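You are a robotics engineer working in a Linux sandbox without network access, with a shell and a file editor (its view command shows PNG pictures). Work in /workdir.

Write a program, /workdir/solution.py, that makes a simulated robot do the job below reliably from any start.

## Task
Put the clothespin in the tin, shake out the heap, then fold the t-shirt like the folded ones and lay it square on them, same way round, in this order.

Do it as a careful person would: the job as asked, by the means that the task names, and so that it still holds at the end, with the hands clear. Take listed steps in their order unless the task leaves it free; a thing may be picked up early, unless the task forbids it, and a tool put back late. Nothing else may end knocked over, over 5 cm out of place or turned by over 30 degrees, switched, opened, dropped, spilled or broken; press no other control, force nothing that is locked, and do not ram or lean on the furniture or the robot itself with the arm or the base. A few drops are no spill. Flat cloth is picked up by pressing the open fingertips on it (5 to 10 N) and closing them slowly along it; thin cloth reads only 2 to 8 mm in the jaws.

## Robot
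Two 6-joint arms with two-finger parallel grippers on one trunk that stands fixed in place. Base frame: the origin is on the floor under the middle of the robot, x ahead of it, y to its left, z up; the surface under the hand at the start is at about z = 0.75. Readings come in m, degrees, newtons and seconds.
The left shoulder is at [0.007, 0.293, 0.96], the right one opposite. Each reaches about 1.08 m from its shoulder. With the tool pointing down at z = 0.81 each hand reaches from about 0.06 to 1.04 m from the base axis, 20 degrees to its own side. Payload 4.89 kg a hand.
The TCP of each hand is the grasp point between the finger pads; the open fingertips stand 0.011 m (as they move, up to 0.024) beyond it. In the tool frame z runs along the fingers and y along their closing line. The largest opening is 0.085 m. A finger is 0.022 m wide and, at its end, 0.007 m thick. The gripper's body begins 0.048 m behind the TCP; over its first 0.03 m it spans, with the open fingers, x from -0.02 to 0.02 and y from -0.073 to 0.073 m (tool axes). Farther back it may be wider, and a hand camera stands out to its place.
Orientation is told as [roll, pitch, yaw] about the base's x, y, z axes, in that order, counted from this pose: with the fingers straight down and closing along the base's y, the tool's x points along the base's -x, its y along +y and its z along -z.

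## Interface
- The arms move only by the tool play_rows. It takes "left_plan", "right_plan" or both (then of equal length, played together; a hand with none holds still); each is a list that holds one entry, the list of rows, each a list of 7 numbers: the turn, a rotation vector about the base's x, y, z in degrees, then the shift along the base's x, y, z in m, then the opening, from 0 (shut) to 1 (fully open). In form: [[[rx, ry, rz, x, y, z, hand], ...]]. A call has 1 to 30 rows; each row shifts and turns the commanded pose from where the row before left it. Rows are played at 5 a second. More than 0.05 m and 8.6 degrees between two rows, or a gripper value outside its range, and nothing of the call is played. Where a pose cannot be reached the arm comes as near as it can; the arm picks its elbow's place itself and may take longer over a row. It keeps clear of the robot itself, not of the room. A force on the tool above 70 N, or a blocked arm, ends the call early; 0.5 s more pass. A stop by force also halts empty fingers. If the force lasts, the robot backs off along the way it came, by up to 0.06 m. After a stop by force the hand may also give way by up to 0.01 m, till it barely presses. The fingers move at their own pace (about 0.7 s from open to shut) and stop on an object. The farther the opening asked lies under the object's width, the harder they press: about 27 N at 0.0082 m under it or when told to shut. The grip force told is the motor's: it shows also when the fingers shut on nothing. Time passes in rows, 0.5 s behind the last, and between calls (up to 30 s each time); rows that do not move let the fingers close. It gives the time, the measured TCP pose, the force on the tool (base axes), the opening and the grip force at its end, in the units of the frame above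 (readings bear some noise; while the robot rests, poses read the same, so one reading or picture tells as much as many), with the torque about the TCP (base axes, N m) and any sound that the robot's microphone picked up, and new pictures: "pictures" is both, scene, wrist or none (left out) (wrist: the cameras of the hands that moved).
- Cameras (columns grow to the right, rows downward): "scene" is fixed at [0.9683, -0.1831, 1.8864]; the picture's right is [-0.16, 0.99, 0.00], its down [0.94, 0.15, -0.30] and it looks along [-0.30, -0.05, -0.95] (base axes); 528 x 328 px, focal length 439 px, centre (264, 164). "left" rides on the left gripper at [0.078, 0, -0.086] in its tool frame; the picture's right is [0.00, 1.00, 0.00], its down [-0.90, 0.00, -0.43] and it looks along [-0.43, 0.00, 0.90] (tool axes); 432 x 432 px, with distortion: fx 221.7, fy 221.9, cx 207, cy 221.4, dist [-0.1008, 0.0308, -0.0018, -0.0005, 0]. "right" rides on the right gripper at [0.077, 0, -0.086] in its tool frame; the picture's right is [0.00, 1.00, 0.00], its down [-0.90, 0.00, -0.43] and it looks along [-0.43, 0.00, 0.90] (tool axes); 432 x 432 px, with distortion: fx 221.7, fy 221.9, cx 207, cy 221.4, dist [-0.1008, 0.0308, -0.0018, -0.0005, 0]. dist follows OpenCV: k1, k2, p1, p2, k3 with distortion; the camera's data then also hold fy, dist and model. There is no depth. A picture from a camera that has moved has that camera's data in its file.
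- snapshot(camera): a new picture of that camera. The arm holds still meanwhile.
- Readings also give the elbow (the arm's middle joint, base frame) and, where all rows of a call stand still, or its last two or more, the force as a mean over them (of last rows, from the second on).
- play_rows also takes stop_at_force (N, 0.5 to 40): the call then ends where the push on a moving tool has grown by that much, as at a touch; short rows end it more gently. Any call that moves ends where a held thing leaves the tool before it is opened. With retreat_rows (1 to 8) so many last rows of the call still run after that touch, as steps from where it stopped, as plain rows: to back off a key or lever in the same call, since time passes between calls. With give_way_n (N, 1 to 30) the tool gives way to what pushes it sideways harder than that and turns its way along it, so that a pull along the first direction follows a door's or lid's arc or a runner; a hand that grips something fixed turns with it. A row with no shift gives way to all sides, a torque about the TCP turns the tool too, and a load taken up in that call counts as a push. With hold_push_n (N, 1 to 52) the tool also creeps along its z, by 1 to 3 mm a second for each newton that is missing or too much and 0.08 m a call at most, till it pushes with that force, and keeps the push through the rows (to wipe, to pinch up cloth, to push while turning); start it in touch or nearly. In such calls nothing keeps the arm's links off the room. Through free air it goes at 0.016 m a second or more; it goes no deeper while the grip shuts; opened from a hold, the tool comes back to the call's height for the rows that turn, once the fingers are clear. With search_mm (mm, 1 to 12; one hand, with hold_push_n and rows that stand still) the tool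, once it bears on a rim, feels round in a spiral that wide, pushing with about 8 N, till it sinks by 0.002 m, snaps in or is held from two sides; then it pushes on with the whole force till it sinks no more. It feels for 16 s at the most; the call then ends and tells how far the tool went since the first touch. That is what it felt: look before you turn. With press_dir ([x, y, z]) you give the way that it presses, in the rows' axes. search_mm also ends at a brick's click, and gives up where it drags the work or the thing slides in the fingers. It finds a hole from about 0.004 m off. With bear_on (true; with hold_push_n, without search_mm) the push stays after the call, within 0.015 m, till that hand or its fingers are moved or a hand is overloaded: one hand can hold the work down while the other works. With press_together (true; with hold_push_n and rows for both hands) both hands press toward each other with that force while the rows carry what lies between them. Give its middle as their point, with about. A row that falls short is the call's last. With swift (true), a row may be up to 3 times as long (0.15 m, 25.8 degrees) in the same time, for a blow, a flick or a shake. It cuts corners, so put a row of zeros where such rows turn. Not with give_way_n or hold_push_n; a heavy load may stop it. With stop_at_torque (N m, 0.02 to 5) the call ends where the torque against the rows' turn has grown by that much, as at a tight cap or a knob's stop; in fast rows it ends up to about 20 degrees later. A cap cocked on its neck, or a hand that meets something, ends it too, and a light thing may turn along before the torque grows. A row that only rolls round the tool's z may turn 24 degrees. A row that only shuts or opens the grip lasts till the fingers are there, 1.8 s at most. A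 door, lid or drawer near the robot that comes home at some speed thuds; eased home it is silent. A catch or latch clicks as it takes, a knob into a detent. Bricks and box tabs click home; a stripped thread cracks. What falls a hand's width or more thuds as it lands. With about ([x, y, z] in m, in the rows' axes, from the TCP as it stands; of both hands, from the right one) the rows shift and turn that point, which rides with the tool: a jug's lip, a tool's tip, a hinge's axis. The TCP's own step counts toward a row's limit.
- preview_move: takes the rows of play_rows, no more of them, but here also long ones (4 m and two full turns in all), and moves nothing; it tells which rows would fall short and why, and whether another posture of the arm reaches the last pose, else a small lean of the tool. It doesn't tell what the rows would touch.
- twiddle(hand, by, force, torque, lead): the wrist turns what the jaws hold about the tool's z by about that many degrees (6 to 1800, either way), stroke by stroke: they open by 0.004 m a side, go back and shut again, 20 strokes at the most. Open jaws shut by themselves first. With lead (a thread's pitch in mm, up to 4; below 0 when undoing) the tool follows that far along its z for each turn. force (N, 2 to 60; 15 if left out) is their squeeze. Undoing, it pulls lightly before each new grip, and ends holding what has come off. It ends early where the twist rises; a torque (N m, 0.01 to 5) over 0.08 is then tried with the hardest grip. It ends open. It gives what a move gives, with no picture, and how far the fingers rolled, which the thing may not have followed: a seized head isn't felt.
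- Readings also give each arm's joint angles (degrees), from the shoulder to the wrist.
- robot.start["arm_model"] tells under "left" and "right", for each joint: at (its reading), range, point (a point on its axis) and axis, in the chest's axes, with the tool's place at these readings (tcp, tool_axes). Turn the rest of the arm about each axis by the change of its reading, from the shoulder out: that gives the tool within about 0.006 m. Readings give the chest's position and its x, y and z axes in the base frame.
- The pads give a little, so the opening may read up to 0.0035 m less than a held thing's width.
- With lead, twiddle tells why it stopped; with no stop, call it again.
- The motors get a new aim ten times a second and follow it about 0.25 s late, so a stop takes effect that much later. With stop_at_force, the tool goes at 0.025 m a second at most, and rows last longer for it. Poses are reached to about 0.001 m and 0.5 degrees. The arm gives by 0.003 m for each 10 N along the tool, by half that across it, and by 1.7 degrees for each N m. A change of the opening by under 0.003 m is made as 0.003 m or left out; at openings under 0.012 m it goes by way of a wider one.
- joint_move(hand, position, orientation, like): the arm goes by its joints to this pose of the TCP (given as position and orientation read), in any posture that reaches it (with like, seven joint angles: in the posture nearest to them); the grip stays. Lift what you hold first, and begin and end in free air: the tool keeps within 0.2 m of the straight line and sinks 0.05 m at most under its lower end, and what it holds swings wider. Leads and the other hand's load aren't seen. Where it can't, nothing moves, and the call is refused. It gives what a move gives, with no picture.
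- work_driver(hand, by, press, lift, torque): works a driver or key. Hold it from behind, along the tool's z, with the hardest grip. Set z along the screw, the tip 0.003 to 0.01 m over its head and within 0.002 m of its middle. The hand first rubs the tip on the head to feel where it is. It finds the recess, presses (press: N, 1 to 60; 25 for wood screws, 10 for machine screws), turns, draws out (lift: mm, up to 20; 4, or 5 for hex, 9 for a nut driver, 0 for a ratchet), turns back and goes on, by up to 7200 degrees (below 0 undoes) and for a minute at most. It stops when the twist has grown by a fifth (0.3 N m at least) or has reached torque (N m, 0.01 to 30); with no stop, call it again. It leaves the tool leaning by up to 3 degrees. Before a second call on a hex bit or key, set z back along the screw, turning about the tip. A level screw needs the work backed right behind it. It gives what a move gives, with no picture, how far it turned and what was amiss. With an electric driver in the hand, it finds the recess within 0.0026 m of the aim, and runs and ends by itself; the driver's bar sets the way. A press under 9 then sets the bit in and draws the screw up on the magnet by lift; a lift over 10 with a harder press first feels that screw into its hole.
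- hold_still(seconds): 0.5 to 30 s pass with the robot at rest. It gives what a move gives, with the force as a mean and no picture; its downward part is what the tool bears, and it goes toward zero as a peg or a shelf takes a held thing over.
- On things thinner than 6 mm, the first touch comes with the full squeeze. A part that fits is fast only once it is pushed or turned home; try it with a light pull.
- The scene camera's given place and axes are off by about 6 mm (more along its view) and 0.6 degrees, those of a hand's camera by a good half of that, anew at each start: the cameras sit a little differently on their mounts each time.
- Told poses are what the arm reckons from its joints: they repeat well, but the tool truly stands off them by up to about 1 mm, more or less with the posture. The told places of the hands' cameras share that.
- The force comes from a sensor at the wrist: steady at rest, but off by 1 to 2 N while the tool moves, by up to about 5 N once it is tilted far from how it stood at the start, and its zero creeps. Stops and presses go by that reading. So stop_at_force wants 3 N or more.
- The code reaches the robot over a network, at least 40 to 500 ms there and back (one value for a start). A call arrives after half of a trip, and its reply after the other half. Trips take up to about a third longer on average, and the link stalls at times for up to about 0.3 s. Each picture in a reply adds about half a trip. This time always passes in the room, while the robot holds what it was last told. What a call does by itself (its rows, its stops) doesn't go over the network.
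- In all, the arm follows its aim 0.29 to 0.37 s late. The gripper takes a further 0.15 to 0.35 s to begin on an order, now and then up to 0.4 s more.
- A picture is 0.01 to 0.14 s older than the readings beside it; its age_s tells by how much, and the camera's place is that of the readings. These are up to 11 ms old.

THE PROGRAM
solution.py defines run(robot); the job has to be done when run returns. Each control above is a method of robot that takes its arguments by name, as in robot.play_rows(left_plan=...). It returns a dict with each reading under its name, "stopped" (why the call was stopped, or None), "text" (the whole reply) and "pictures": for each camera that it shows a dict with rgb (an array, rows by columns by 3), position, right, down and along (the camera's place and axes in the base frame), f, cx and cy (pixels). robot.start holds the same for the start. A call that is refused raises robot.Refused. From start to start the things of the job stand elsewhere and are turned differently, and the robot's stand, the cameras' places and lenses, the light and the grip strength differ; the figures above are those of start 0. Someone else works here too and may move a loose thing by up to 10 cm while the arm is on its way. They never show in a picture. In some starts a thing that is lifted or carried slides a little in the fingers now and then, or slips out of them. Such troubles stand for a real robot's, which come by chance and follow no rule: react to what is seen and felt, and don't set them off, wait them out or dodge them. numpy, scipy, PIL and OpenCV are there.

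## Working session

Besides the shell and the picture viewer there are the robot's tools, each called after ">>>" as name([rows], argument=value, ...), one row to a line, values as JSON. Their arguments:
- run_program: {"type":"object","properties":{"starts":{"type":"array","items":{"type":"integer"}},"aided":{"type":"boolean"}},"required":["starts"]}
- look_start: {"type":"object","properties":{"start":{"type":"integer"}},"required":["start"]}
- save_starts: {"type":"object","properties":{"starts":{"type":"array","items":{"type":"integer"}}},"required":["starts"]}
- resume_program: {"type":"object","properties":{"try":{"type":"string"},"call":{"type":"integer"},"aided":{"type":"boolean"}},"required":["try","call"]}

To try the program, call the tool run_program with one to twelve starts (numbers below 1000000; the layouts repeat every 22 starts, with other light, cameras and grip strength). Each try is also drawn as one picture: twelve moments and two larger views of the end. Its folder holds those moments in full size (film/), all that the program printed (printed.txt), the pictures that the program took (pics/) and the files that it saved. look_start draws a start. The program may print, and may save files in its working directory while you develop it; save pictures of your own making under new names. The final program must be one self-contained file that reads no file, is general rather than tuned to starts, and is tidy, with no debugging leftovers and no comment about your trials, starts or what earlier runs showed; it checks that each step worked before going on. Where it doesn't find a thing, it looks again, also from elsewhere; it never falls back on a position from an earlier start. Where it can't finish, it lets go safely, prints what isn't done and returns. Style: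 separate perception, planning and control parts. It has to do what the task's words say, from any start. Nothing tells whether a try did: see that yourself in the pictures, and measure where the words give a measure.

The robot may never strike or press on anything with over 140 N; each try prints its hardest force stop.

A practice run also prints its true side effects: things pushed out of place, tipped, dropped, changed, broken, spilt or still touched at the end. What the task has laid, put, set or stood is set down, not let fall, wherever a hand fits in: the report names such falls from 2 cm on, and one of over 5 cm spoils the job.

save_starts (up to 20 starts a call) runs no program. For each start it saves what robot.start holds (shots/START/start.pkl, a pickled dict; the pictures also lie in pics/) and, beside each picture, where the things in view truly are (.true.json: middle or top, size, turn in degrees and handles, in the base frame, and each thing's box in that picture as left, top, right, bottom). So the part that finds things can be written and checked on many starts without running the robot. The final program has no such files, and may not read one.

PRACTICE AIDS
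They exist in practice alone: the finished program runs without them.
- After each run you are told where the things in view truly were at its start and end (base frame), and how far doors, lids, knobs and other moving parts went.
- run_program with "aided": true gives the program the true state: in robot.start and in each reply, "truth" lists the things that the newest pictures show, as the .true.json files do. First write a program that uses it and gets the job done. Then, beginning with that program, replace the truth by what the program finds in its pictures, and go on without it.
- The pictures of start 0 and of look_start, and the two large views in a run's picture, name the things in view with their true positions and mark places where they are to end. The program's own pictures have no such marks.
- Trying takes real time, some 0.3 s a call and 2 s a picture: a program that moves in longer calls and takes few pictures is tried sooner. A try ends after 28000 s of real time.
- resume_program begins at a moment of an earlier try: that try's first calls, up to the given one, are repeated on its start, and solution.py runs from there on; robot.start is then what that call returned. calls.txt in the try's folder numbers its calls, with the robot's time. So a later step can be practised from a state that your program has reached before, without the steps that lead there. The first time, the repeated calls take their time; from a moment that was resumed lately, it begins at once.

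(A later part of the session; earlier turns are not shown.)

```bash
cd /workdir; sed -n 1,420p work/sol.py
```

```text
"""Put the clothespin in the tin, shake out the heap, fold the t-shirt and lay it on the pile.

Perception lays the hand cameras' pictures out on the table and measures things there.
Planning turns those measures into routes of the fingertips that both arms can follow.
Control plays the routes and checks the grips. The job, at the end, ties the three together.
Lengths are in metres, angles in degrees, all in the base frame.
"""
import functools
import itertools
from collections import namedtuple

import cv2
import numpy as np
from scipy.spatial.transform import Rotation

TABLE = 0.75
OPEN = 0.085
SIDE = {"left": 1, "right": -1}
OTHER = {"left": "right", "right": "left"}


class Trouble(Exception):
    """A step did not work out."""


def wrap(angle, period=360):
    return (angle + period / 2) % period - period / 2


def toward(angle):
    return np.array([np.cos(np.radians(angle)), np.sin(np.radians(angle))])


def heading(vector):
    vector = np.asarray(vector)
    return np.degrees(np.arctan2(vector[..., 1], vector[..., 0]))


def distance(a, b):
    return np.linalg.norm(np.asarray(a) - b, axis=-1)


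class Axes(namedtuple("Axes", "origin angle")):
    """A frame on the table: s runs along the angle and v to the left of it."""

    def at(self, s, v=0.0):
        return self.origin + s * toward(self.angle) + v * toward(self.angle + 90)

    def local(self, points):
        offset = np.asarray(points) - self.origin
        return offset @ toward(self.angle), offset @ toward(self.angle + 90)


Box = namedtuple("Box", "centre angle length width")


# ---------------------------------------------------------------------------------- perception

class View:
    """A hand camera's picture as log brightness, redness and blueness relative to the table."""

    OPEN_FINGERS = [(0, 310), (50, 300), (105, 245), (135, 245), (140, 290), (115, 350),
                    (125, 360), (285, 360), (297, 350), (272, 290), (275, 245), (305, 245),
                    (365, 300), (432, 315), (432, 432), (0, 432)]
    ANY_FINGERS = [(0, 310), (105, 238), (305, 238), (432, 315), (432, 432), (0, 432)]

    def __init__(self, picture, opening):
        self.picture = picture
        logs = np.log(cv2.GaussianBlur(picture["rgb"].astype(np.float32), (0, 0), 0.8) + 4)
        red, green, blue = np.moveaxis(logs, 2, 0)
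        tones = np.dstack([logs.mean(2), red - green, blue - green])
        fingers = self.OPEN_FINGERS if opening > OPEN - 0.004 else self.ANY_FINGERS
        self.clear = cv2.fillPoly(np.ones(red.shape, np.uint8), [np.array(fingers)], 0)
        pale = tones[(self.clear > 0) & (abs(tones[..., 1] - 0.1) < 0.16)
                     & (abs(tones[..., 2] + 0.19) < 0.19)]
        if len(pale) < 100:
            raise Trouble("the camera does not see the table")
        bright = pale[pale[:, 0] > np.percentile(pale[:, 0], 90) - 0.25]
        self.tones = tones - np.median(bright, 0)

    def pixels(self, points):
        camera = self.picture
        offset = points - np.asarray(camera["position"])
        depth = np.maximum(offset @ np.asarray(camera["along"]), 1e-3)
        x = offset @ np.asarray(camera["right"]) / depth
        y = offset @ np.asarray(camera["down"]) / depth
        k1, k2, p1, p2, k3 = camera["dist"]
        r2 = np.minimum(x * x + y * y, 4)
        scale = 1 + r2 * (k1 + r2 * (k2 + r2 * k3))
        x, y = (x * scale + 2 * p1 * x * y + p2 * (r2 + 2 * x * x),
                y * scale + 2 * p2 * x * y + p1 * (r2 + 2 * y * y))
        return ((camera["cx"] + camera["f"] * x).astype(np.float32),
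                (camera["cy"] + camera["fy"] * y).astype(np.float32))


class Chart:
    """A view laid out on a level square of the given half size, at a height over the table."""

    def __init__(self, view, centre, half, height=0.002, step=0.002):
        self.step = step
        ticks = np.arange(-half, half, step)
        self.xy = np.stack(np.meshgrid(centre[0] + ticks, centre[1] + ticks, indexing="ij"), -1)
        level = np.full(self.xy.shape[:2], TABLE + height)
        columns, rows = view.pixels(np.dstack([self.xy, level]))
        self.seen = cv2.remap(view.clear, columns, rows, cv2.INTER_NEAREST) > 0
        tones = cv2.remap(view.tones, columns, rows, cv2.INTER_LINEAR,
                          borderMode=cv2.BORDER_REPLICATE)
        self.light, self.red, self.blue = np.moveaxis(tones, 2, 0)

    def disc(self, size):
        return cv2.getStructuringElement(cv2.MORPH_ELLIPSE, (int(size / self.step) | 1,) * 2)

    def morph(self, mask, operation, size):
        return cv2.morphologyEx(mask.astype(np.uint8), operation, self.disc(size)) > 0

    def against_surroundings(self, tone, size=0.06):
        coarse = np.clip(128 + 100 * tone, 0, 255).astype(np.uint8)
        return tone - (cv2.medianBlur(coarse, int(size / self.step) | 1) - 127.5) / 100

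    def table(self):
        return self.seen & (self.light > -0.9) & (np.hypot(self.red, self.blue) < 0.13)

    def shirt(self):
        return self.seen & (self.blue - self.red > 0.33) & (self.red < -0.15)

    def pile(self):
        return (self.seen & (self.red + self.blue > 0.17) & (self.red > 0.05) & (self.red < 0.42)
                & (self.blue > -0.02) & (self.light > -1.1))

    def tin(self):
        return self.seen & (self.red > 0.33) & (self.red + self.blue > 0.42)

    def blobs(self, mask, least_area):
        """The mask's connected parts with their holes filled, the largest first."""
        contours, _ = cv2.findContours(mask.astype(np.uint8), cv2.RETR_EXTERNAL,
                                       cv2.CHAIN_APPROX_SIMPLE)
        for contour in sorted(contours, key=cv2.contourArea, reverse=True):
            if cv2.contourArea(contour) * self.step ** 2 >= least_area:
                yield cv2.drawContours(np.zeros(mask.shape, np.uint8), [contour], 0, 1, -1) > 0

    def whole(self, blob):
        return self.seen[self.morph(blob, cv2.MORPH_DILATE, 0.012)].all()

    def on_table(self, blob, share):
        ring = (self.morph(blob, cv2.MORPH_DILATE, 0.05) & self.seen
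                & ~self.morph(blob, cv2.MORPH_DILATE, 0.02))
        return ring.any() and self.table()[ring].mean() > share

    def box(self, blob):
        centre, (a, b), angle = cv2.minAreaRect(self.xy[blob].astype(np.float32))
        return Box(np.array(centre), angle if a > b else angle + 90, max(a, b), min(a, b))


def find_peg(view, near, half):
    chart = Chart(view, near, half, 0.01)
    warm = chart.seen & (chart.against_surroundings(chart.red - chart.blue) > 0.085)
    for blob in chart.blobs(chart.morph(warm, cv2.MORPH_CLOSE, 0.008), 0.0005):
        box = chart.box(blob)
        if (0.06 < box.length < 0.11 and 0.011 < box.width < 0.04 and chart.whole(blob)
                and 0 < chart.red[blob].mean() < 0.125 and -0.22 < chart.blue[blob].mean() < -0.04
                and chart.light[blob].mean() > -0.85 and chart.on_table(blob, 0.55)):
            points = chart.xy[blob]
            axis = np.linalg.eigh(np.cov(points.T))[1][:, 1]
            return box._replace(angle=heading(axis))
    return None


def find_tin(view, near, half):
    chart = Chart(view, near, half, 0.03)
    for blob in chart.blobs(chart.morph(chart.tin(), cv2.MORPH_CLOSE, 0.008), 0.006):
        box = chart.box(blob)
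        if (0.1 < box.length < 0.17 and 0.07 < box.width < 0.13 and chart.whole(blob)
                and chart.on_table(blob, 0.3)):
            return box
    return None


def shows_peg_in(view, tin):
    chart = Chart(view, tin.centre, 0.08, 0.018, 0.001)
    s, v = Axes(tin.centre, tin.angle).local(chart.xy)
    inside = chart.seen & (abs(s) < tin.length / 2 - 0.012) & (abs(v) < tin.width / 2 - 0.012)
    wood = inside & (chart.red < 0.3) & (chart.blue < 0.02) & (chart.light > -1.1)
    return wood.sum() * chart.step ** 2 > 0.0004


def find_pile(view, near, half, height=0.035):
    """The top folded shirt; the box's angle points to its collar."""
    chart = Chart(view, near, half, height)
    for blob in chart.blobs(chart.morph(chart.pile(), cv2.MORPH_OPEN, 0.012), 0.022):
        box = chart.box(blob)
        if box.length < 0.3 and chart.whole(blob) and chart.on_table(blob, 0.3):
            box = fit_box(chart.xy[blob], box.angle)
            s, v = Axes(box.centre, box.angle).local(chart.xy)
            seams = np.maximum(-chart.against_surroundings(chart.light, 0.02), 0)
            seams[~blob] = 0.1
            middle = (abs(v) < 0.25 * box.width) & (abs(s) < box.length / 2 - 0.006)
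            ahead, behind = (seams[middle & (way * s > 0.2 * box.length)].mean() for way in (1, -1))
            return box._replace(angle=wrap(box.angle + (0 if ahead > behind else 180)))
    return None


def find_shirt(view, near, half, height=0.002):
    """The points that the shirt covers, or None unless all of it is in view."""
    chart = Chart(view, near, half, height, 0.003)
    for blob in chart.blobs(chart.shirt(), 0.02):
        if chart.whole(blob) and chart.on_table(blob, 0.15):
            return chart.xy[blob]
    return None


def edges_across(s, v, stations):
    """The least and the greatest v of the points at each station of s."""
    cuts = [v[abs(s - station) < 0.005] for station in stations]
    return np.array([(cut.min(), cut.max()) if len(cut) else (np.nan, np.nan) for cut in cuts]).T


def fit_box(points, angle, part=(0.1, 0.9)):
    """The box whose long sides follow the outline over the given part of its length."""
    axes = Axes(points.mean(0), angle)
    for _ in range(2):
        s, v = axes.local(points)
        stations = s.min() + np.ptp(s) * np.linspace(*part, 16)
        low, high = edges_across(s, v, stations)
        middle = (low + high) / 2
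        slope = np.nanmedian((middle[8:] - middle[:8]) / (stations[8:] - stations[:8]))
        axes = Axes(axes.at(0, np.nanmedian(middle - slope * stations)),
                    axes.angle + np.degrees(np.arctan(slope)))
    width = np.nanmedian(high - low)
    s, v = axes.local(points)
    low, high = edges_across(v, s, width * np.linspace(-0.42, 0.42, 15))
    start, end = np.nanpercentile(low, 25), np.nanpercentile(high, 75)
    return Box(axes.at((start + end) / 2), axes.angle, end - start, width)


def outermost(points, angle):
    reach = points @ toward(angle)
    return points[reach > reach.max() - 0.002].mean(0)


def corner_heading(points, corner):
    return heading(corner - points[distance(points, corner) < 0.035].mean(0))


def far_ends(points):
    """The two points of the outline that lie farthest apart."""
    hull = cv2.convexHull(points.astype(np.float32))[:, 0]
    spans = distance(hull[:, None], hull)
    return hull[list(np.unravel_index(spans.argmax(), spans.shape))].astype(float)


def find_hem(points):
    """Axes in the middle of the hem, if one end of the outline is square and as wide as a hem."""
    depth, best = 0.09, (0.88, None)
    for angle in range(0, 360, 2):
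        s, v = Axes(np.zeros(2), angle).local(points)
        band = v[s < np.percentile(s, 0.5) + depth]
        width = np.ptp(np.percentile(band, [0.5, 99.5]))
        fill = len(band) * 0.003 ** 2 / (depth * width)
        if 0.26 < width < 0.36 and fill > best[0]:
            best = (fill, angle)
    if best[1] is None:
        return None
    left, right = (outermost(points[points @ toward(best[1]) < (points @ toward(best[1])).min()
                                    + depth], best[1] + side * 135) for side in (1, -1))
    return Axes((left + right) / 2, best[1]), left, right


def shows_print(view, points):
    chart = Chart(view, points.mean(0), 0.3, step=0.003)
    cloth = next(chart.blobs(chart.shirt(), 0.012))
    inner = chart.morph(cloth, cv2.MORPH_ERODE, 0.02)
    return (inner & (chart.red > 0.1)).sum() * chart.step ** 2 > 0.001


def shows_edge(view, grip):
    """Whether the cloth still lies where the grip expects it: under it, and not beyond."""
    chart = Chart(view, grip.point, 0.09, grip.thickness)
    s, v = Axes(grip.point, grip.heading).local(chart.xy)
    line = chart.seen & (abs(v) < 0.004)
    under = chart.shirt()[line & (abs(s) < 0.008)]
    beyond = chart.shirt()[line & (abs(s - grip.depth - 0.03) < 0.008)]
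    return under.sum() >= 0.3 * len(under) and beyond.sum() <= 0.7 * len(beyond)


class Floorplan:
    """How much each spot of the table is in the way of the shirt: 1 on things and off the table."""

    def __init__(self, view, centre):
        chart = Chart(view, centre, 0.65, 0.0, 0.004)
        thin = chart.against_surroundings(chart.red, 0.03) < -0.045
        cloth = chart.morph(chart.shirt(), cv2.MORPH_DILATE, 0.04)
        free = cloth | (chart.table() & ~chart.morph(thin, cv2.MORPH_OPEN, 0.004))
        self.chart = chart
        room = cv2.distanceTransform(free.astype(np.uint8), cv2.DIST_L2, 5) * chart.step
        self.xy, self.step = chart.xy[::2, ::2], 2 * chart.step
        self.crowding = (np.clip(1 - room / 0.035, 0, 1) ** 2)[::2, ::2]

    def overlap(self, outline, angle):
        """For each spot, the crowded area under the outline (s, v) laid there at this angle."""
        corners = np.array([Axes(np.zeros(2), angle).at(s, v) for s, v in outline]) / self.step
        half = int(abs(corners).max()) + 1
        stamp = cv2.fillPoly(np.zeros((2 * half + 1,) * 2, np.float32),
                             [np.round(corners[:, ::-1] + half).astype(np.int32)], 1)
        free = cv2.filter2D(1 - self.crowding, -1, stamp, borderType=cv2.BORDER_CONSTANT)
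        return (stamp.sum() - free) * self.step ** 2


# ------------------------------------------------------------------------------------ planning
# A pose is an array: the point between the fingertips (x, y, z), the hand's yaw, the lean of
# the fingers as a level vector (two numbers), and the opening.

YAW, LEAN, GAP = 3, slice(4, 6), 6
DOWN = Rotation.from_matrix(np.diag([-1.0, 1.0, -1.0]))
CAMERA = np.array([0.078, 0, -0.086])
CLEAR = 0.15


def pose(xy, height, yaw=0.0, lean=(0, 0), gap=OPEN):
    return np.array([xy[0], xy[1], TABLE + height, yaw, lean[0], lean[1], gap], float)


def moved(start, shift=(0, 0), up=0.0, gap=None):
    result = start + [shift[0], shift[1], up, 0, 0, 0, 0]
    if gap is not None:
        result[..., GAP] = gap
    return result


def tip_lead(gap):
    """How far the fingertips stand beyond the TCP; they swing forward as they shut."""
    link = 0.05715
    return 0.024 - link + np.sqrt(link ** 2 - (gap / 2 - 0.0055) ** 2)


def tool_frames(poses):
    """The TCP positions and the rotations of an array of poses."""
    zero = np.zeros(len(poses))
    tilt = Rotation.from_rotvec(np.c_[poses[:, 5], -poses[:, 4], zero], degrees=True)
    turns = tilt * Rotation.from_rotvec(np.c_[zero, zero, poses[:, YAW]], degrees=True) * DOWN
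    return poses[:, :3] - turns.apply([0, 0, 1]) * tip_lead(poses[:, GAP:]), turns


def arm_base(hand):
    return np.array([0.06, 0.42 * SIDE[hand]])


def unwound(hand, xy, yaw):
    """The same yaw, counted within the turn that the wrist has there."""
    ahead = heading(np.asarray(xy) - arm_base(hand))
    return ahead + wrap(yaw - ahead)


class Postures:
    """How an arm stands at each of an array of poses."""

    UPPER, FORE, OFFSET, WRIST, HAND = 0.425, 0.3922, 0.134, 0.0997, 0.2423

    def __init__(self, hand, poses):
        side, up = SIDE[hand], np.array([0, 0, 1.0])
        tcp, turns = tool_frames(poses)
        x, y, z = np.moveaxis(turns.as_matrix(), 2, 0)
        base = np.append(arm_base(hand), 0.96)
        wrist = tcp - self.HAND * z
        radius = np.maximum(distance(wrist[:, :2], base[:2]), self.OFFSET)
        swing = np.radians(heading(wrist - base)) + side * np.arcsin(self.OFFSET / radius)
        ahead = np.c_[np.cos(swing), np.sin(swing), np.zeros(len(poses))]
        inward = side * np.cross(ahead, up)
        link = side * np.cross(inward, z)
        link /= np.linalg.norm(link, axis=1, keepdims=True)
        knuckle = wrist - self.WRIST * link
        out, rise = ((knuckle - base) * ahead).sum(1), knuckle[:, 2] - base[2]
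        stretch = np.hypot(out, rise)
        cosine = (stretch ** 2 + self.UPPER ** 2 - self.FORE ** 2) / (2 * stretch * self.UPPER)
        shoulder = np.arctan2(out, rise) - np.arccos(np.clip(cosine, -1, 1))
        elbow = base + self.UPPER * (np.sin(shoulder)[:, None] * ahead
                                     + np.cos(shoulder)[:, None] * up)
        self.roll = np.degrees(np.arctan2((np.cross(link, x) * z).sum(1), -(link * x).sum(1)))
        aside, camera = self.OFFSET * inward, tcp + 0.075 * x - 0.095 * z
        base = base + 0 * tcp
        self.limbs = [(base - 0.12 * up, base, 0.07, 3), (base, base + aside, 0.065, 3),
                      (base + aside, elbow + aside, 0.06, 8), (elbow, knuckle - aside, 0.05, 8),
                      (knuckle - aside, knuckle, 0.05, 3), (knuckle, wrist, 0.05, 3),
                      (wrist, tcp - 0.07 * z, 0.045, 5), (camera, camera, 0.03, 1),
                      (tcp - 0.04 * (z + y), tcp - 0.04 * (z - y), 0.025, 2)]
        lowest = np.minimum(knuckle[:, 2] - 0.07, camera[:, 2] - 0.038)
        lowest = np.minimum(lowest, tcp[:, 2] - 0.04 * (z[:, 2] + abs(y[:, 2])) - 0.025)
        self.fits = ((stretch > 0.185) & (stretch < 0.81) & (shoulder > np.radians(-25))
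                     & (distance(tcp[:, :2], base[:, :2]) > 0.24) & (abs(self.roll) < 168)
                     & (lowest > TABLE))

    def balls(self):
        centres = [a + (b - a) * t for a, b, _, n in self.limbs for t in np.linspace(0, 1, n)]
        return np.stack(centres, 1), np.array([r for _, _, r, n in self.limbs for _ in range(n)])


def clearance(one, other):
    """The least room between two arms that go through their postures together."""
    (a, radii_a), (b, radii_b) = one.balls, other.balls
    return (distance(a[:, :, None], b[:, None]) - radii_a[:, None] - radii_b).min()


def eased(hand, poses):
    """The poses, leant outward or inward as little as brings them in reach; None if none does."""
    poses = np.array(poses, float)
    short = ~Postures(hand, poses).fits
    if short.any():
        outward = poses[short, :2] - arm_base(hand)
        radius = np.linalg.norm(outward, axis=1, keepdims=True)
        utmost = outward / radius * np.where(radius > 0.55, 72, -45)
        shares = np.linspace(0, 1, 37)[:, None, None]
        trials = np.repeat(poses[None, short], len(shares), 0)
        trials[..., LEAN] += shares * (utmost - trials[..., LEAN])
        fits = Postures(hand, trials.reshape(-1, 7)).fits.reshape(len(shares), -1)
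        if not fits.any(0).all():
            return None
        poses[short] = trials[fits.argmax(0), np.arange(short.sum())]
    return poses if (abs(np.diff(Postures(hand, poses).roll)) < 180).all() else None
```

```bash
cd /workdir; sed -n 420,760p work/sol.py
```

```text
def straight(start, end, count):
    return start + (end - start) * np.linspace(0, 1, count + 1)[1:, None]


def plan_travel(now, goals):
    """Routes through free air to the goals: up, across and down, if need be one arm at a time."""
    def route(hand, end):
        start = now[hand]
        high = [moved(p, up=max(0, TABLE + CLEAR - p[2]), gap=end[GAP]) for p in (start, end)]
        if distance(start[:2], end[:2]) < 0.04:
            high = [start, end]
        high[0][GAP] = start[GAP]
        return np.vstack([high[0], straight(high[0], high[1], 8), end])

    routes = {hand: eased(hand, route(hand, goals[hand])) if hand in goals
              else np.tile(now[hand], (10, 1)) for hand in SIDE}
    if any(r is None for r in routes.values()):
        return None
    for first in (None, "left", "right"):
        trial = routes if first is None else {
            hand: np.vstack([r, np.tile(r[-1], (10, 1))] if hand == first
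                            else [np.tile(now[hand], (10, 1)), r]) for hand, r in routes.items()}
        if clearance(*(Postures(hand, trial[hand]) for hand in SIDE)) > 0.003:
            return {hand: trial[hand] for hand in goals}
    return None


def rest_pose(hand, clear_of=None):
    """A place to wait, out of the way of work at the given spot."""
    y = 0.4 if clear_of is None else max(0.3, SIDE[hand] * clear_of[1] + 0.55)
    return pose((0.52, SIDE[hand] * y), 0.3)


def plan_look(target, height, hands=SIDE):
    """A hand and a pose whose camera looks at the target from as nearly above as it reaches."""
    options = []
    for hand in hands:
        outward = toward(heading(target - arm_base(hand)))
        shifts = np.arange(-0.3, 0.45, 0.02)
        poses = np.array([pose(target - shift * outward, height, 0, outward * np.degrees(
            np.arctan2(shift, height)) - [7, 0]) for shift in shifts])
        poses[:, :3] += tool_frames(poses)[1].apply([0, 0, tip_lead(OPEN)] - CAMERA)
        cost = abs(shifts) + 0.1 * distance(target, arm_base(hand))
        options += [(c, hand, p) for c, p, fits in zip(cost, poses, Postures(hand, poses).fits)
                    if fits]
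    if not options:
        raise Trouble("no camera gets a view of the spot")
    return min(options, key=lambda option: option[0])[1:]


def strain(hand, spots):
    """How awkward the spots are for a hand: too far, too near, or by the other shoulder."""
    own, other = distance(spots, arm_base(hand)), distance(spots, arm_base(OTHER[hand]))
    return (np.maximum(own - 0.9, 0) / 0.1) ** 3 + (np.maximum(0.36 - own, 0) / 0.06) ** 3 + (
        np.maximum(0.3 - other, 0) / 0.06) ** 3


def choose_site(floorplan, half_outline, pairs, ahead):
    """Where to lay the hem: the outline on free table, and each pair of spots easy to reach."""
    outline = half_outline + [(s, -v) for s, v in reversed(half_outline)]
    sites = []
    for turn in range(-30, 31, 5):
        axes = Axes(floorplan.xy, ahead + turn)
        cost = floorplan.overlap(outline, axes.angle) / 0.0005 + (turn / 20) ** 2
        for first, second in pairs:
            cost = cost + np.minimum(*(
                np.max([strain(hand, axes.at(*spot)) for spot in first], 0)
                + np.max([strain(OTHER[hand], axes.at(*spot)) for spot in second], 0)
                for hand in SIDE))
        best = np.unravel_index(cost.argmin(), cost.shape)
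        sites.append((cost[best], Axes(floorplan.xy[best], axes.angle)))
    return [site for _, site in sorted(sites, key=lambda site: site[0])]


# A grip: the inner finger stands at the point, which lies `depth` inside the cloth's edge; the
# outer one starts beyond the edge, in the way of the heading, or turned from it by one of turns.
Grip = namedtuple("Grip", "point heading depth turns thickness", defaults=((0,), 0.0))
# A route: where the fingertips take the pinched cloth. Its yaws are headings of the grip, and
# `keeps` tells for each pose how much of the grip's turn is added to them.
Route = namedtuple("Route", "poses keeps")
Move = namedtuple("Move", "grip hover touch shut carry")

PINCH_LEANS = (0, 10, -10, 20, -20, 28, -28, 35, -35, 42, -42, 48, -48)


def pinch_options(hand, grip, route):
    """The ways in which a hand can pinch at the grip and follow the route, with their costs."""
    choices = sorted(((turn / 25) ** 2 + (lean / 25) ** 2 + 2 * (1 - slant), turn, lean, flip, slant)
                     for turn in grip.turns for lean in PINCH_LEANS for flip in (90, -90)
                     for slant in ((1, 0) if route.poses[:, LEAN].any() else (1,)))
    gap = grip.depth + 0.016
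    for cost, turn, lean, flip, slant in choices:
        outward = grip.heading + turn
        yaw = unwound(hand, grip.point, outward + flip)
        height = grip.thickness + 0.011 * abs(np.sin(np.radians(lean)))
        shut = pose(grip.point, height, yaw, lean * toward(outward + 90), 0)
        touch = moved(shut, toward(outward) * gap / 2, gap=gap)
        if not Postures(hand, np.array([touch, shut])).fits.all():
            continue
        carry = route.poses.copy()
        carry[:, YAW] += yaw - outward + turn * route.keeps
        carry[:, LEAN] *= slant
        carry[:, LEAN] += shut[LEAN] * np.maximum(1 - np.arange(1, len(carry) + 1) / 6, 0)[:, None]
        poses = eased(hand, [moved(touch, up=0.08), touch, shut, *carry])
        if poses is not None:
            cost += (distance(poses[3:, LEAN], carry[:, LEAN]).max() / 50) ** 2
            yield cost, Move(grip, poses[0], touch, shut, poses[3:]), Postures(hand, poses)


def plan_pinches(tasks, orders=None):
    """Shares out one or two (grip, route) tasks; gives (cost, {hand: move}) or None."""
    for breadth in (8, 50):
        plans = []
        for order in orders or itertools.permutations(SIDE, len(tasks)):
            options = [list(itertools.islice(pinch_options(hand, *task), breadth))
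                       for hand, task in zip(order, tasks)]
            bias = sum(0.3 * distance(task[0].point, arm_base(h)) for h, task in zip(order, tasks))
            for choice in sorted(itertools.product(*options), key=lambda c: sum(o[0] for o in c)):
                costs, moves, postures = zip(*choice)
                if len(moves) == 1 or clearance(*postures) > 0.005:
                    plans.append((bias + sum(costs), dict(zip(order, moves))))
                    break
        if plans:
            return min(plans, key=lambda plan: plan[0])
    return None


def fold_route(grip, crease, landing):
    """An arc that takes the grip over to its mirror image; the crease's s points to the grip."""
    radius, along = crease.local(grip.point)
    shares = np.linspace(0, 1, 7)[1:]
    poses = [pose(crease.at(radius * np.cos(np.pi * t), along),
                  0.004 + (landing - 0.004) * t + 0.75 * radius * np.sin(np.pi * t),
                  grip.heading, 30 * t * toward(crease.angle), 0) for t in shares]
    return Route(np.array(poses), 1 - 2 * shares)


def lay_route(grip, site, v, outward, profile):
    """Up from the grip, then along the site through the profile's (s, height, lean)."""
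    yaw = grip.heading + wrap(outward - grip.heading)
    poses = [pose(site.at(s, v), height, yaw, lean * toward(site.angle), 0)
             for s, height, lean in profile]
    lift = pose(grip.point, 0.06, grip.heading, gap=0)
    rise = straight(lift, poses[0], 4)[:3]
    rise[:, 2] += (poses[0][2] - lift[2]) * np.array([0.2, 0.25, 0.2])
    return Route(np.vstack([lift, rise, poses]), np.r_[1, 0.75, 0.5, 0.25, np.zeros(len(poses))])


HANG = 4    # the pose of a lay route at which the cloth hangs free

# The shirt is laid out twice. Hung from the sleeves and drawn forward, it shows its hem;
# hung from the hem and drawn back, it lies flat. Outlines and spots are (s, v) from the hem.
SLEEVE_SPAN = 0.4
SLEEVE_PROFILE = [(0.0, 0.43, 0), (-0.1, 0.33, 0), (-0.09, 0.26, 0), (0.07, 0.07, 0),
                  (0.22, 0.02, 0)]
SLEEVE_OUTLINE = [(-0.08, 0.17), (0.1, 0.17), (0.16, 0.235), (0.24, 0.235)]
SLEEVE_SPOTS = [([(-0.1, 0.2), (0.22, 0.2)], [(-0.1, -0.2), (0.22, -0.2)])]
FLAT_OUTLINE = [(-0.005, 0.165), (0.23, 0.165), (0.29, 0.225), (0.34, 0.22), (0.42, 0.15)]
FLAT_SPOTS = [([(0.03, 0.145), (0.4, 0.145)], [(0.03, -0.145), (0.4, -0.145)]),
              ([(0.03, 0.135)], [(0.31, 0.195), (0.31, -0.01)]),
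              ([(0.03, -0.135)], [(0.31, -0.195), (0.31, 0.01)]),
              ([(0.37, 0.065), (-0.02, 0.065)], [(0.37, -0.065), (-0.02, -0.065)])]


def hem_profile(far):
    return [(0.3, 0.46, 0), (far, 0.42, 0), (0.33, 0.31, 0), (0.19, 0.17, 5), (0.1, 0.075, 15),
            (0.03, 0.014, 25)]


def corner_grip(points, corner, depth=0.036):
    outward = corner_heading(points, corner)
    return Grip(corner - depth * toward(outward), outward, depth, (0, 15, -15, 30, -30, 45, -45),
                0.002)


def plan_hang_by_ends(points, floorplan):
    """Both far ends of the cloth go up, and it is drawn out on the free part of the table."""
    grips = [corner_grip(points, end) for end in sorted(far_ends(points), key=lambda p: -p[1])]
    for site in choose_site(floorplan, SLEEVE_OUTLINE, SLEEVE_SPOTS, 0)[:5]:
        tasks = [(grip, lay_route(grip, site, side * SLEEVE_SPAN / 2, site.angle + side * 90,
                                  SLEEVE_PROFILE)) for grip, side in zip(grips, (1, -1))]
        plan = plan_pinches(tasks, [("left", "right")])
        if plan:
            return site, plan[1]
    return None


def plan_tug(points, floorplan):
    """One hand pulls an end toward the free table, so that the other hand can get at it."""
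    goal = choose_site(floorplan, SLEEVE_OUTLINE, SLEEVE_SPOTS, 0)[0].at(0.05)
    grip = corner_grip(points, min(far_ends(points), key=lambda end: distance(end, goal)))
    way = toward(heading(goal - grip.point))
    poses = [pose(grip.point + s * way, 0.02, grip.heading, gap=0) for s in (0.02, 0.1, 0.18)]
    plan = plan_pinches([(grip, Route(np.array(poses), np.ones(3)))])
    return plan and plan[1]


def plan_hang_by_hem(hem, corners, face_up, floorplan):
    """The hem goes up by its corners, and the shirt is laid flat on its face."""
    grips = [Grip(corner + Axes(np.zeros(2), hem.angle).at(0.03, -side * 0.016), hem.angle + 180,
                  0.03, tuple(-side * turn for turn in (0, 15, 30, 45)))
             for corner, side in zip(corners, (1, -1))]
    half = distance(grips[0].point, grips[1].point) / 2
    sides = (-1, 1) if face_up else (1, -1)
    for ahead in (0, 180):
        order = [("left" if side * toward(ahead)[0] > 0 else "right") for side in sides]
        for site in choose_site(floorplan, FLAT_OUTLINE, FLAT_SPOTS, ahead)[:5]:
            for far in (0.47, 0.44, 0.41, 0.38):
                outward = site.angle + (0 if face_up else 180)
                tasks = [(grip, lay_route(grip, site, side * half, outward, hem_profile(far)))
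                         for grip, side in zip(grips, sides)]
                plan = plan_pinches(tasks, [order])
                if plan:
                    return site, plan[1]
    return None


def plan_side_fold(points, body, side, half_width):
    """What lies beyond the half width on this side of the body's axes is turned in."""
    crease = Axes(body.at(0, side * half_width), body.angle + side * 90)
    flap = points[crease.local(points)[0] > 0.012]
    corner, cuff = (outermost(flap, crease.angle + side * turn) for turn in (60, -15))
    inward, up = -toward(crease.angle), toward(body.angle)
    grips = [Grip(corner + 0.027 * inward + 0.022 * up, crease.angle, 0.027,
                  tuple(side * turn for turn in (0, 15, 30, 45, -15))),
             Grip(cuff + 0.029 * inward, crease.angle, 0.029, (0, 15, -15, 30, -30))]
    if distance(corner, cuff) < 0.1:
        grips = grips[1:]
    tasks = [(grip, fold_route(grip, crease, 0.016)) for grip in grips]
    plan = plan_pinches(tasks) or plan_pinches(tasks[:1])
    return plan and plan[1]


def plan_cross_fold(points, strip, length):
    """The shoulders go over onto the hem, so that the chest lies on top at this length."""
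    axes = Axes(strip.centre, strip.angle)
    crease = Axes(axes.at(strip.length / 2 - length - 0.008), strip.angle)
    s, v = axes.local(points)
    tasks = []
    for side in (1, -1):
        across = side * (strip.width / 2 - 0.022)
        top = s[abs(v - across) < 0.006].max()
        grip = Grip(axes.at(top - 0.028, across), strip.angle, 0.028,
                    tuple(side * turn for turn in (0, 15, 30, 45)), 0.002)
        tasks.append((grip, fold_route(grip, crease, 0.022)))
    plan = plan_pinches(tasks)
    return plan and plan[1]


def plan_stacking(packet, base, pile, top):
    """One hand takes the packet by its fold, lets it hang, and draws it out on the pile."""
    source, target = Axes(packet.centre, packet.angle), Axes(pile.centre, pile.angle)
    grip = Grip(source.at(0.04 - packet.length / 2), packet.angle + 180, 0.04, (0,), base + 0.002)
    end = 0.032 - packet.length / 2
    plans = []
    for turn in wrap(pile.angle - packet.angle) + np.array([0, 360, -360]):
        lift = [pose(grip.point + s * toward(packet.angle), base + height, grip.heading, gap=0)
                for s, height in ((0.015, 0.055), (0.065, 0.125), (0.1, 0.29 - base))]
        lay = [pose(target.at(end + s), top + height, grip.heading + turn,
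                    lean * toward(pile.angle), 0)
               for s, height, lean in ((0.21, 0.245, 0), (0.21, 0.195, 0), (0.135, 0.14, 10),
                                       (0.045, 0.06, 22), (0, 0.02, 32))]
        poses = np.vstack([lift, straight(lift[-1], lay[0], 8), lay[1:]])
        if abs(turn) < 270:
            plans.append(plan_pinches([(grip, Route(poses, np.zeros(len(poses))))]))
    plans = [plan for plan in plans if plan]
    return min(plans, key=lambda plan: plan[0])[1] if plans else None


def plan_peg(peg, tin):
    """A hand, its pose round the peg, and its pose with the peg lying along the tin."""
    options = []
    for hand, flip, lean in itertools.product(SIDE, (0, 180), (0, 10, -10, 20, -20, 30, -30)):
        yaw = unwound(hand, peg.centre, peg.angle + flip)
        turn = wrap(tin.angle - yaw, 180)
        for twist in (turn, turn - np.sign(turn) * 180):
            take = pose(peg.centre, 0.003 + 0.011 * abs(np.sin(np.radians(lean))), yaw,
                        lean * toward(yaw), 0.05)
            put = pose(tin.centre, take[2] - TABLE + 0.006, yaw + twist,
                       lean * toward(yaw + twist), 0)
            path = np.vstack([take, straight(moved(take, up=0.06), moved(put, up=0.06), 4), put])
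            postures = Postures(hand, path)
            if postures.fits.all() and (abs(np.diff(postures.roll)) < 180).all():
                cost = abs(lean) / 10 + abs(twist) / 90 + distance(tin.centre, arm_base(hand))
                options.append((cost + abs(yaw) / 200, hand, take, put))
    if not options:
        raise Trouble("no hand reaches both the clothespin and the tin")
    return min(options, key=lambda option: option[0])[1:]


# ------------------------------------------------------------------------------------- control

class Arms:
    """Plays routes on the robot and keeps track of where the hands were sent."""

    def __init__(self, robot):
        self.robot = robot
        self.reply = robot.start
        self.sent = {hand: self.measured(hand, self.opening(hand)) for hand in SIDE}

    def opening(self, hand):
        return min(self.reply[hand + "_opening"], OPEN)

    def force(self, hand):
        return np.array(self.reply[hand + "_force"])

    def measured(self, hand, gap):
        turn = Rotation.from_euler("xyz", self.reply[hand + "_orientation"], degrees=True)
        along = turn.apply([0, 0, -1])
        lean = toward(heading(along)) * np.degrees(np.arccos(np.clip(-along[2], -1, 1)))
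        level = Rotation.from_rotvec([-lean[1], lean[0], 0], degrees=True) * turn
        tip = self.reply[hand + "_position"] + along * tip_lead(gap)
        yaw = unwound(hand, tip[:2], heading(level.apply([1, 0, 0])))
        return np.r_[tip, yaw, lean, gap]

    def view(self, hand):
        picture = self.robot.snapshot(camera=hand)["pictures"][hand]
        return View(picture, self.opening(hand))

    def follow(self, routes, step=0.045, turn=8.0, **options):
        """Takes the hands through their poses together; tells whether they got to the end."""
        paths = {hand: [self.sent[hand]] for hand in routes}
        for stage in zip(*routes.values()):
            changes = [abs(end - paths[hand][-1]) for hand, end in zip(routes, stage)]
            angle = max(np.linalg.norm(change[3:6]) for change in changes)
            shift = max(np.linalg.norm(change[:3]) + 0.2 * change[GAP] for change in changes)
            count = max(1, int(np.ceil(max(angle / turn, (shift + 0.0004 * angle) / step))))
            for hand, end in zip(routes, stage):
                paths[hand].extend(straight(paths[hand][-1], end, count))
        rows = {}
        for hand, path in paths.items():
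            path = np.array(path)
            tcp, turns = tool_frames(path)
            rows[hand] = np.c_[(turns[1:] * turns[:-1].inv()).as_rotvec(degrees=True),
                               np.diff(tcp, axis=0), np.clip(path[1:, GAP] / OPEN, 0, 1)]
        if step > 0.05:
            options["swift"] = True
        for first in range(0, len(path) - 1, 30):
            plans = {hand + "_plan": [r[first:first + 30].tolist()] for hand, r in rows.items()}
            self.reply = self.robot.play_rows(**plans, pictures="none", **options)
```

```bash
cd /workdir; sed -n 760,1060p work/sol.py; cat work/harness.py
```

```text
            self.reply = self.robot.play_rows(**plans, pictures="none", **options)
            arrived = not self.reply["stopped"]
            for hand, path in paths.items():
                aim = path[min(first + 30, len(path) - 1)]
                now = self.measured(hand, aim[GAP])
                arrived &= distance(now[:3], aim[:3]) < 0.015
                pressing = arrived and self.force(hand)[2] > 2.5
                self.sent[hand] = aim if pressing else now
            if not arrived:
                return False
        return True

    def travel(self, goals):
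        """Takes empty hands through free air, by way of their rests if there is no other way."""
        rests = {hand: rest_pose(hand) for hand in SIDE}
        for legs in ([goals], [rests, goals]):
            for leg in legs:
                routes = plan_travel(self.sent, leg)
                if not routes or not self.follow(self.thinned(routes), 0.12, 22):
                    break
            else:
                return
        raise Trouble("the hands cannot get there")

    def thinned(self, routes):
        """The routes without the poses that a swift row can skip."""
        last, keep = dict(self.sent), []
        count = len(next(iter(routes.values())))
        for index in range(count):
            ahead = [abs(route[min(index + 1, count - 1)] - last[hand])
                     for hand, route in routes.items()]
            if index % 10 in (0, 8, 9) or any(np.linalg.norm(change[:3]) > 0.1
                                              or np.linalg.norm(change[3:6]) > 20
                                              for change in ahead):
                if any(abs(route[index] - last[hand]).max() > 1e-3 for hand, route in routes.items()):
                    keep.append(index)
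                    last = {hand: route[index] for hand, route in routes.items()}
        return {hand: route[keep or [-1]] for hand, route in routes.items()}

    def look(self, target, height, hands=SIDE):
        hand, goal = plan_look(target, height, hands)
        self.travel({hand: goal, OTHER[hand]: rest_pose(OTHER[hand], target)})
        return self.view(hand)

    def holds(self, hand):
        return self.opening(hand) > 0.0012

    def pinch(self, moves):
        """Presses the open fingertips on the cloth and sweeps the outer one in."""
        goals = {hand: move.hover for hand, move in moves.items()}
        for hand, move in moves.items():
            goals.setdefault(OTHER[hand], rest_pose(OTHER[hand], move.carry[-1]))
        self.travel(goals)
        if not all(shows_edge(self.view(hand), move.grip) for hand, move in moves.items()):
            raise Trouble("the cloth is no longer where it was")
        empty = dict(moves)
        for attempt in range(3):
            inward = {hand: -0.004 * attempt * toward(move.grip.heading)
                      for hand, move in empty.items()}
            self.follow({hand: [moved(move.touch, inward[hand], up) for up in (0.015, 0.005, 0)]
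                         for hand, move in empty.items()})
            routes = {}
            for hand, move in empty.items():
                up = np.clip((self.force(hand)[2] - 6.5 - 2 * attempt) * 0.00043, -0.003, 0.01)
                routes[hand] = straight(moved(move.touch, inward[hand], up),
                                        moved(move.shut, inward[hand], up + 0.001), 3)
            self.follow(routes)
            empty = {hand: move for hand, move in empty.items() if not self.holds(hand)}
            if not empty:
                return
            self.follow({hand: [moved(move.shut, up=0.02), moved(move.touch, up=0.02)]
                         for hand, move in empty.items()})
        raise Trouble("the fingers do not get hold of the cloth")

    def carry(self, routes, step=0.04, **options):
        if not self.follow(routes, step, **options) or not all(map(self.holds, routes)):
            raise Trouble("the cloth slipped or the hands were held up")

    def pull_taut(self):
        """Parts the hands till the cloth between them pulls, then eases off; gives the span."""
        way = toward(heading(self.sent["left"] - self.sent["right"]))
        more = (0.52 - distance(self.sent["left"][:2], self.sent["right"][:2])) / 2
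        self.follow({hand: [moved(self.sent[hand], SIDE[hand] * more * way)] for hand in SIDE},
                    stop_at_force=4)
        self.carry({hand: [moved(self.sent[hand], -SIDE[hand] * 0.01 * way)] for hand in SIDE})
        return distance(self.sent["left"][:2], self.sent["right"][:2])

    def shake(self):
        self.carry({hand: [moved(self.sent[hand], up=up) for up in (-0.09, -0.09, 0, 0) * 2]
                    for hand in SIDE}, 0.14)

    def release(self, routes, gap=0.03):
        """Opens while drawing on along each route's last step, so that the pinch falls flat."""
        ways = {hand: toward(heading(route[-1] - route[-2])) for hand, route in routes.items()}
        stages = ((0.003, 0.002), (0.006, 0.003), (0.01, 0.004), (0.03, 0.035), (0.03, 0.08))
        routes = {hand: np.array([moved(self.sent[hand], ways[hand] * s, up, gap)
                                  for s, up in stages]) for hand in routes}
        for hand, route in routes.items():
            within = eased(hand, route)
            routes[hand] = route if within is None else within
        self.follow(routes)

    def let_go(self):
        """Sets down whatever the hands hold and lifts them clear."""
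        full = [hand for hand in SIDE if self.sent[hand][GAP] == 0 and self.holds(hand)]
        if full:
            self.follow({hand: [moved(self.sent[hand], up=TABLE + 0.015 - self.sent[hand][2])]
                         for hand in full}, stop_at_force=6)
        self.follow({hand: [moved(self.sent[hand], up=0.003, gap=0.04)] * 2
                     + [moved(self.sent[hand], up=max(0, TABLE + CLEAR - self.sent[hand][2]),
                              gap=0.04)] for hand in SIDE})


# ----------------------------------------------------------------------------------------- job

class Job:
    LOOKOUTS = [(0.6, 0.0), (0.6, -0.45), (0.6, 0.45), (0.4, -0.3), (0.4, 0.6), (0.85, -0.3),
                (0.85, 0.3), (0.4, 0.1)]

    def __init__(self, robot):
        self.arms = Arms(robot)
        self.views = [View(robot.start["pictures"][hand], self.arms.opening(hand))
                      for hand in SIDE if hand in robot.start["pictures"]]
        self.shirt_at = None

    def locate(self, name, finder, height, near=None):
        """Finds a thing and measures it from above; gives what was found and that view."""
        def middle(found):
            return found.centre if isinstance(found, Box) else found.mean(0)

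        def sightings():
            if near is not None:
                yield near
            views = itertools.chain(self.views[:-5:-1], (self.look(np.array(spot), 0.55)
                                                         for spot in self.LOOKOUTS))
            for view in views:
                found = finder(view, np.add(view.picture["position"][:2], (0.1, 0)), 0.6)
                if found is not None:
                    yield middle(found)

        for spot in sightings():
            for rise in (0, 0.1):
                view = self.look(spot, height + rise)
                found = finder(view, spot, 0.42)
                if found is not None and (rise or distance(middle(found), spot) < 0.08):
                    return found, view
                spot = spot if found is None else middle(found)
        raise Trouble(name + " is nowhere to be seen")

    def look(self, spot, height):
        self.views.append(self.arms.look(spot, height))
        return self.views[-1]

    def see_shirt(self, height=0.52, level=0.002):
        points, view = self.locate("the t-shirt", lambda *where: find_shirt(*where, level), height,
                                   self.shirt_at)
        self.shirt_at = points.mean(0)
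        return points, view

    def attempt(self, step, tries):
        for left in reversed(range(tries)):
            try:
                return step()
            except (Trouble, self.arms.robot.Refused) as trouble:
                print("trouble:", trouble)
                self.arms.let_go()
                if not left:
                    raise

    def put_peg_in_tin(self):
        arms = self.arms
        tin, view = self.locate("the tin", find_tin, 0.33)
        if shows_peg_in(view, tin):
            return
        peg, _ = self.locate("the clothespin", find_peg, 0.33)
        for _ in range(4):
            hand, take, put = plan_peg(peg, tin)
            arms.travel({hand: moved(take, up=0.09, gap=OPEN),
                         OTHER[hand]: rest_pose(OTHER[hand], peg.centre)})
            expected, peg = peg, find_peg(arms.view(hand), peg.centre, 0.2)
            if peg is None:
                peg, _ = self.locate("the clothespin", find_peg, 0.33, expected.centre)
            elif distance(peg.centre, expected.centre) < 0.015:
                break
        take[:2] = peg.centre
        arms.follow({hand: [moved(take, up=0.025)]})
        arms.follow({hand: [take]}, stop_at_force=8)
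        arms.follow({hand: [moved(take, gap=0)]})
        if not 0.01 < arms.opening(hand) < 0.025:
            raise Trouble("the fingers missed the clothespin")
        over = moved(put, up=0.05)
        arms.carry({hand: [moved(take, up=0.055, gap=0), over]})
        arms.follow({hand: [moved(put, up=0.012)]})
        arms.follow({hand: [moved(put, up=-0.002)]}, stop_at_force=5)
        arms.follow({hand: [moved(arms.sent[hand], gap=0.032)]})
        arms.follow({hand: [moved(put, up=0.08, gap=0.032)]})
        tin, view = self.locate("the tin", find_tin, 0.33, tin.centre)
        if not shows_peg_in(view, tin):
            raise Trouble("the clothespin is not in the tin")

    def survey(self):
        self.pile, _ = self.locate("the pile", find_pile, 0.38)
        points, _ = self.see_shirt(0.45)
        middle = (self.pile.centre + self.shirt_at) / 2 + (0.08, 0)
        self.floorplan = Floorplan(self.look(middle, 0.6), middle)

    def hang_and_lay(self, site, moves):
        arms = self.arms
        arms.pinch(moves)
        planned = distance(*(move.carry[HANG, :2] for move in moves.values()))
        way = toward(heading(moves["left"].carry[HANG] - moves["right"].carry[HANG]))
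        start = min(planned, distance(*(move.grip.point for move in moves.values())) + 0.06) - 0.02

        def narrowed(hand, poses, span):
            poses = moved(poses, SIDE[hand] * way * (span - planned) / 2)
            within = eased(hand, poses)
            return poses if within is None else within

        arms.carry({hand: np.vstack([move.carry[:1], narrowed(hand, move.carry[1:HANG + 1], start)])
                    for hand, move in moves.items()})
        span = arms.pull_taut()
        arms.shake()
        routes = {hand: narrowed(hand, move.carry[HANG + 1:], span) for hand, move in moves.items()}
        arms.carry(routes, 0.048)
        arms.release(routes, 0.04)
        self.shirt_at = site.at(0.18)

    def shake_out(self):
        """Hangs, shakes and lays the shirt till it lies flat on its face; gives its axes."""
        for _ in range(10):
            points, view = self.see_shirt()
            found = find_hem(points)
            if found:
                hem, *corners = found
                face_up = shows_print(view, points)
                body = fit_box(points, hem.angle, (0.08, 0.52))
                area = len(points) * 0.003 ** 2
                print("body", body, "area", area, face_up)
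                if not face_up and body.length > 1.17 * body.width and body.width > 0.29:
                    return Axes(body.centre, body.angle), points
                plan = plan_hang_by_hem(hem, corners, face_up, self.floorplan)
            else:
                plan = plan_hang_by_ends(points, self.floorplan)
            if plan:
                self.hang_and_lay(*plan)
            else:
                self.move_cloth(plan_tug(points, self.floorplan))
        raise Trouble("the t-shirt does not come to lie flat")

    def move_cloth(self, moves, step=0.035, gap=0.03):
        if not moves:
            raise Trouble("the hands do not reach the cloth")
        self.arms.pinch(moves)
        routes = {hand: move.carry for hand, move in moves.items()}
        self.arms.carry(routes, step)
        self.arms.release(routes, gap)

    def fold(self):
        body, points = self.shake_out()
        half_width = self.pile.width / 2 + 0.003
        for side in (1, -1):
            for _ in range(3):
                self.move_cloth(plan_side_fold(points, body, side, half_width))
                points, _ = self.see_shirt(level=0.008)
                if np.percentile(side * body.local(points)[1], 99.7) < half_width + 0.014:
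                    break
            else:
                raise Trouble("a side does not stay folded")
        strip = fit_box(points, body.angle)
        print("strip", strip)
        self.move_cloth(plan_cross_fold(points, strip, self.pile.length + 0.005), gap=0.035)
        self.shirt_at = Axes(strip.centre, strip.angle).at(-0.12)
        points, _ = self.see_shirt(0.42, 0.015)
        packet = fit_box(points, strip.angle + 180)
        print("packet", packet)
        return packet

    def stack(self, packet):
        pile, _ = self.locate("the pile", find_pile, 0.38, self.pile.centre)
        print("pile", pile)
        self.move_cloth(plan_stacking(packet, 0.0, pile, 0.042), 0.035, 0.045)
        self.shirt_at = pile.centre
        points, _ = self.see_shirt(0.42, 0.06)
        print("laid", fit_box(points, pile.angle))


def run(robot):
    job = Job(robot)
    job.attempt(job.put_peg_in_tin, 4)
    job.survey()
    job.stack(job.fold())
    job.arms.travel({hand: rest_pose(hand) for hand in SIDE})
import sys, time, os, traceback, builtins, re, shutil
import numpy as np
import sol
np.set_printoptions(suppress=True,precision=3,linewidth=200)
def log(*a):
    with open('log.txt','a') as f: builtins.print(*a,file=f)
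def start_no():
    m=re.search(r'start(\d+)',os.getcwd()); return int(m.group(1)) if m else -1
class Proxy:
    def __init__(s,r): s._r=r; s._n=0; s.start=r.start; s.Refused=r.Refused; s._t0=time.time(); s.truth={}; s._seen={}
    def __getattr__(s,name):
        f=getattr(s._r,name)
        def call(**kw):
            t=time.time(); s._n+=1
            who='<'.join(fr.name for fr in traceback.extract_stack()[::-1][1:5] if fr.name not in('follow','<genexpr>','<lambda>','attempt','sightings'))
            try: r=f(**kw)
            except s.Refused as e: log('#%d REFUSED'%s._n,who,e); raise
            if name=='play_rows':
                hs=[h for h in('left','right') if h+'_plan' in kw]
                log('#%d %.1f w%.0f n%d'%(s._n,r['t'],time.time()-t,len(kw[hs[0]+'_plan'][0])),who,*['%s %s %s F%s o%.4f'%(h[0].upper(),np.round(r[h+'_position'],3).tolist(),np.round(r[h+'_orientation']).astype(int).tolist(),r[h+'_force'],r[h+'_opening']) for h in hs],'STOP '+r['stopped'] if r['stopped'] else '')
                for l in r['text'].split('\n'):
                    if (':' not in l[:28] or 'reach' in l or l.startswith('sound')) and 'allow a turn' not in l and l.strip(): log('      >',l[:230])
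            else: log('#%d'%s._n,name,kw,who)
            for x in r.get('truth') or []:
                k=x['name']
                if k=='folded t-shirt' and x['centre'][2]<0.77: continue
                s.truth[k]=x
                if k=='blue t-shirt': d=(x['own_corners'],'neck',x['neck'],'open',x['lies_open'],'top',x['top_z'],'box',x['corners'])
                elif k in('clothespin','tin','folded t-shirt'): d=(x['centre'],x['yaw'])
                else: continue
                if s._seen.get(k)!=d: s._seen[k]=d; log('      T',k,*d)
            return r
        return call
def launch(robot,fn):
    shutil.copy('/workdir/work/sol.py','sol_copy.txt'); sol.print=lambda *a: log('  *',*a)
    p=Proxy(robot); log(time.ctime())
    try: fn(p)
    except Exception: log(traceback.format_exc())
    log('END',time.ctime(),'wall %.0f'%(time.time()-p._t0))
```

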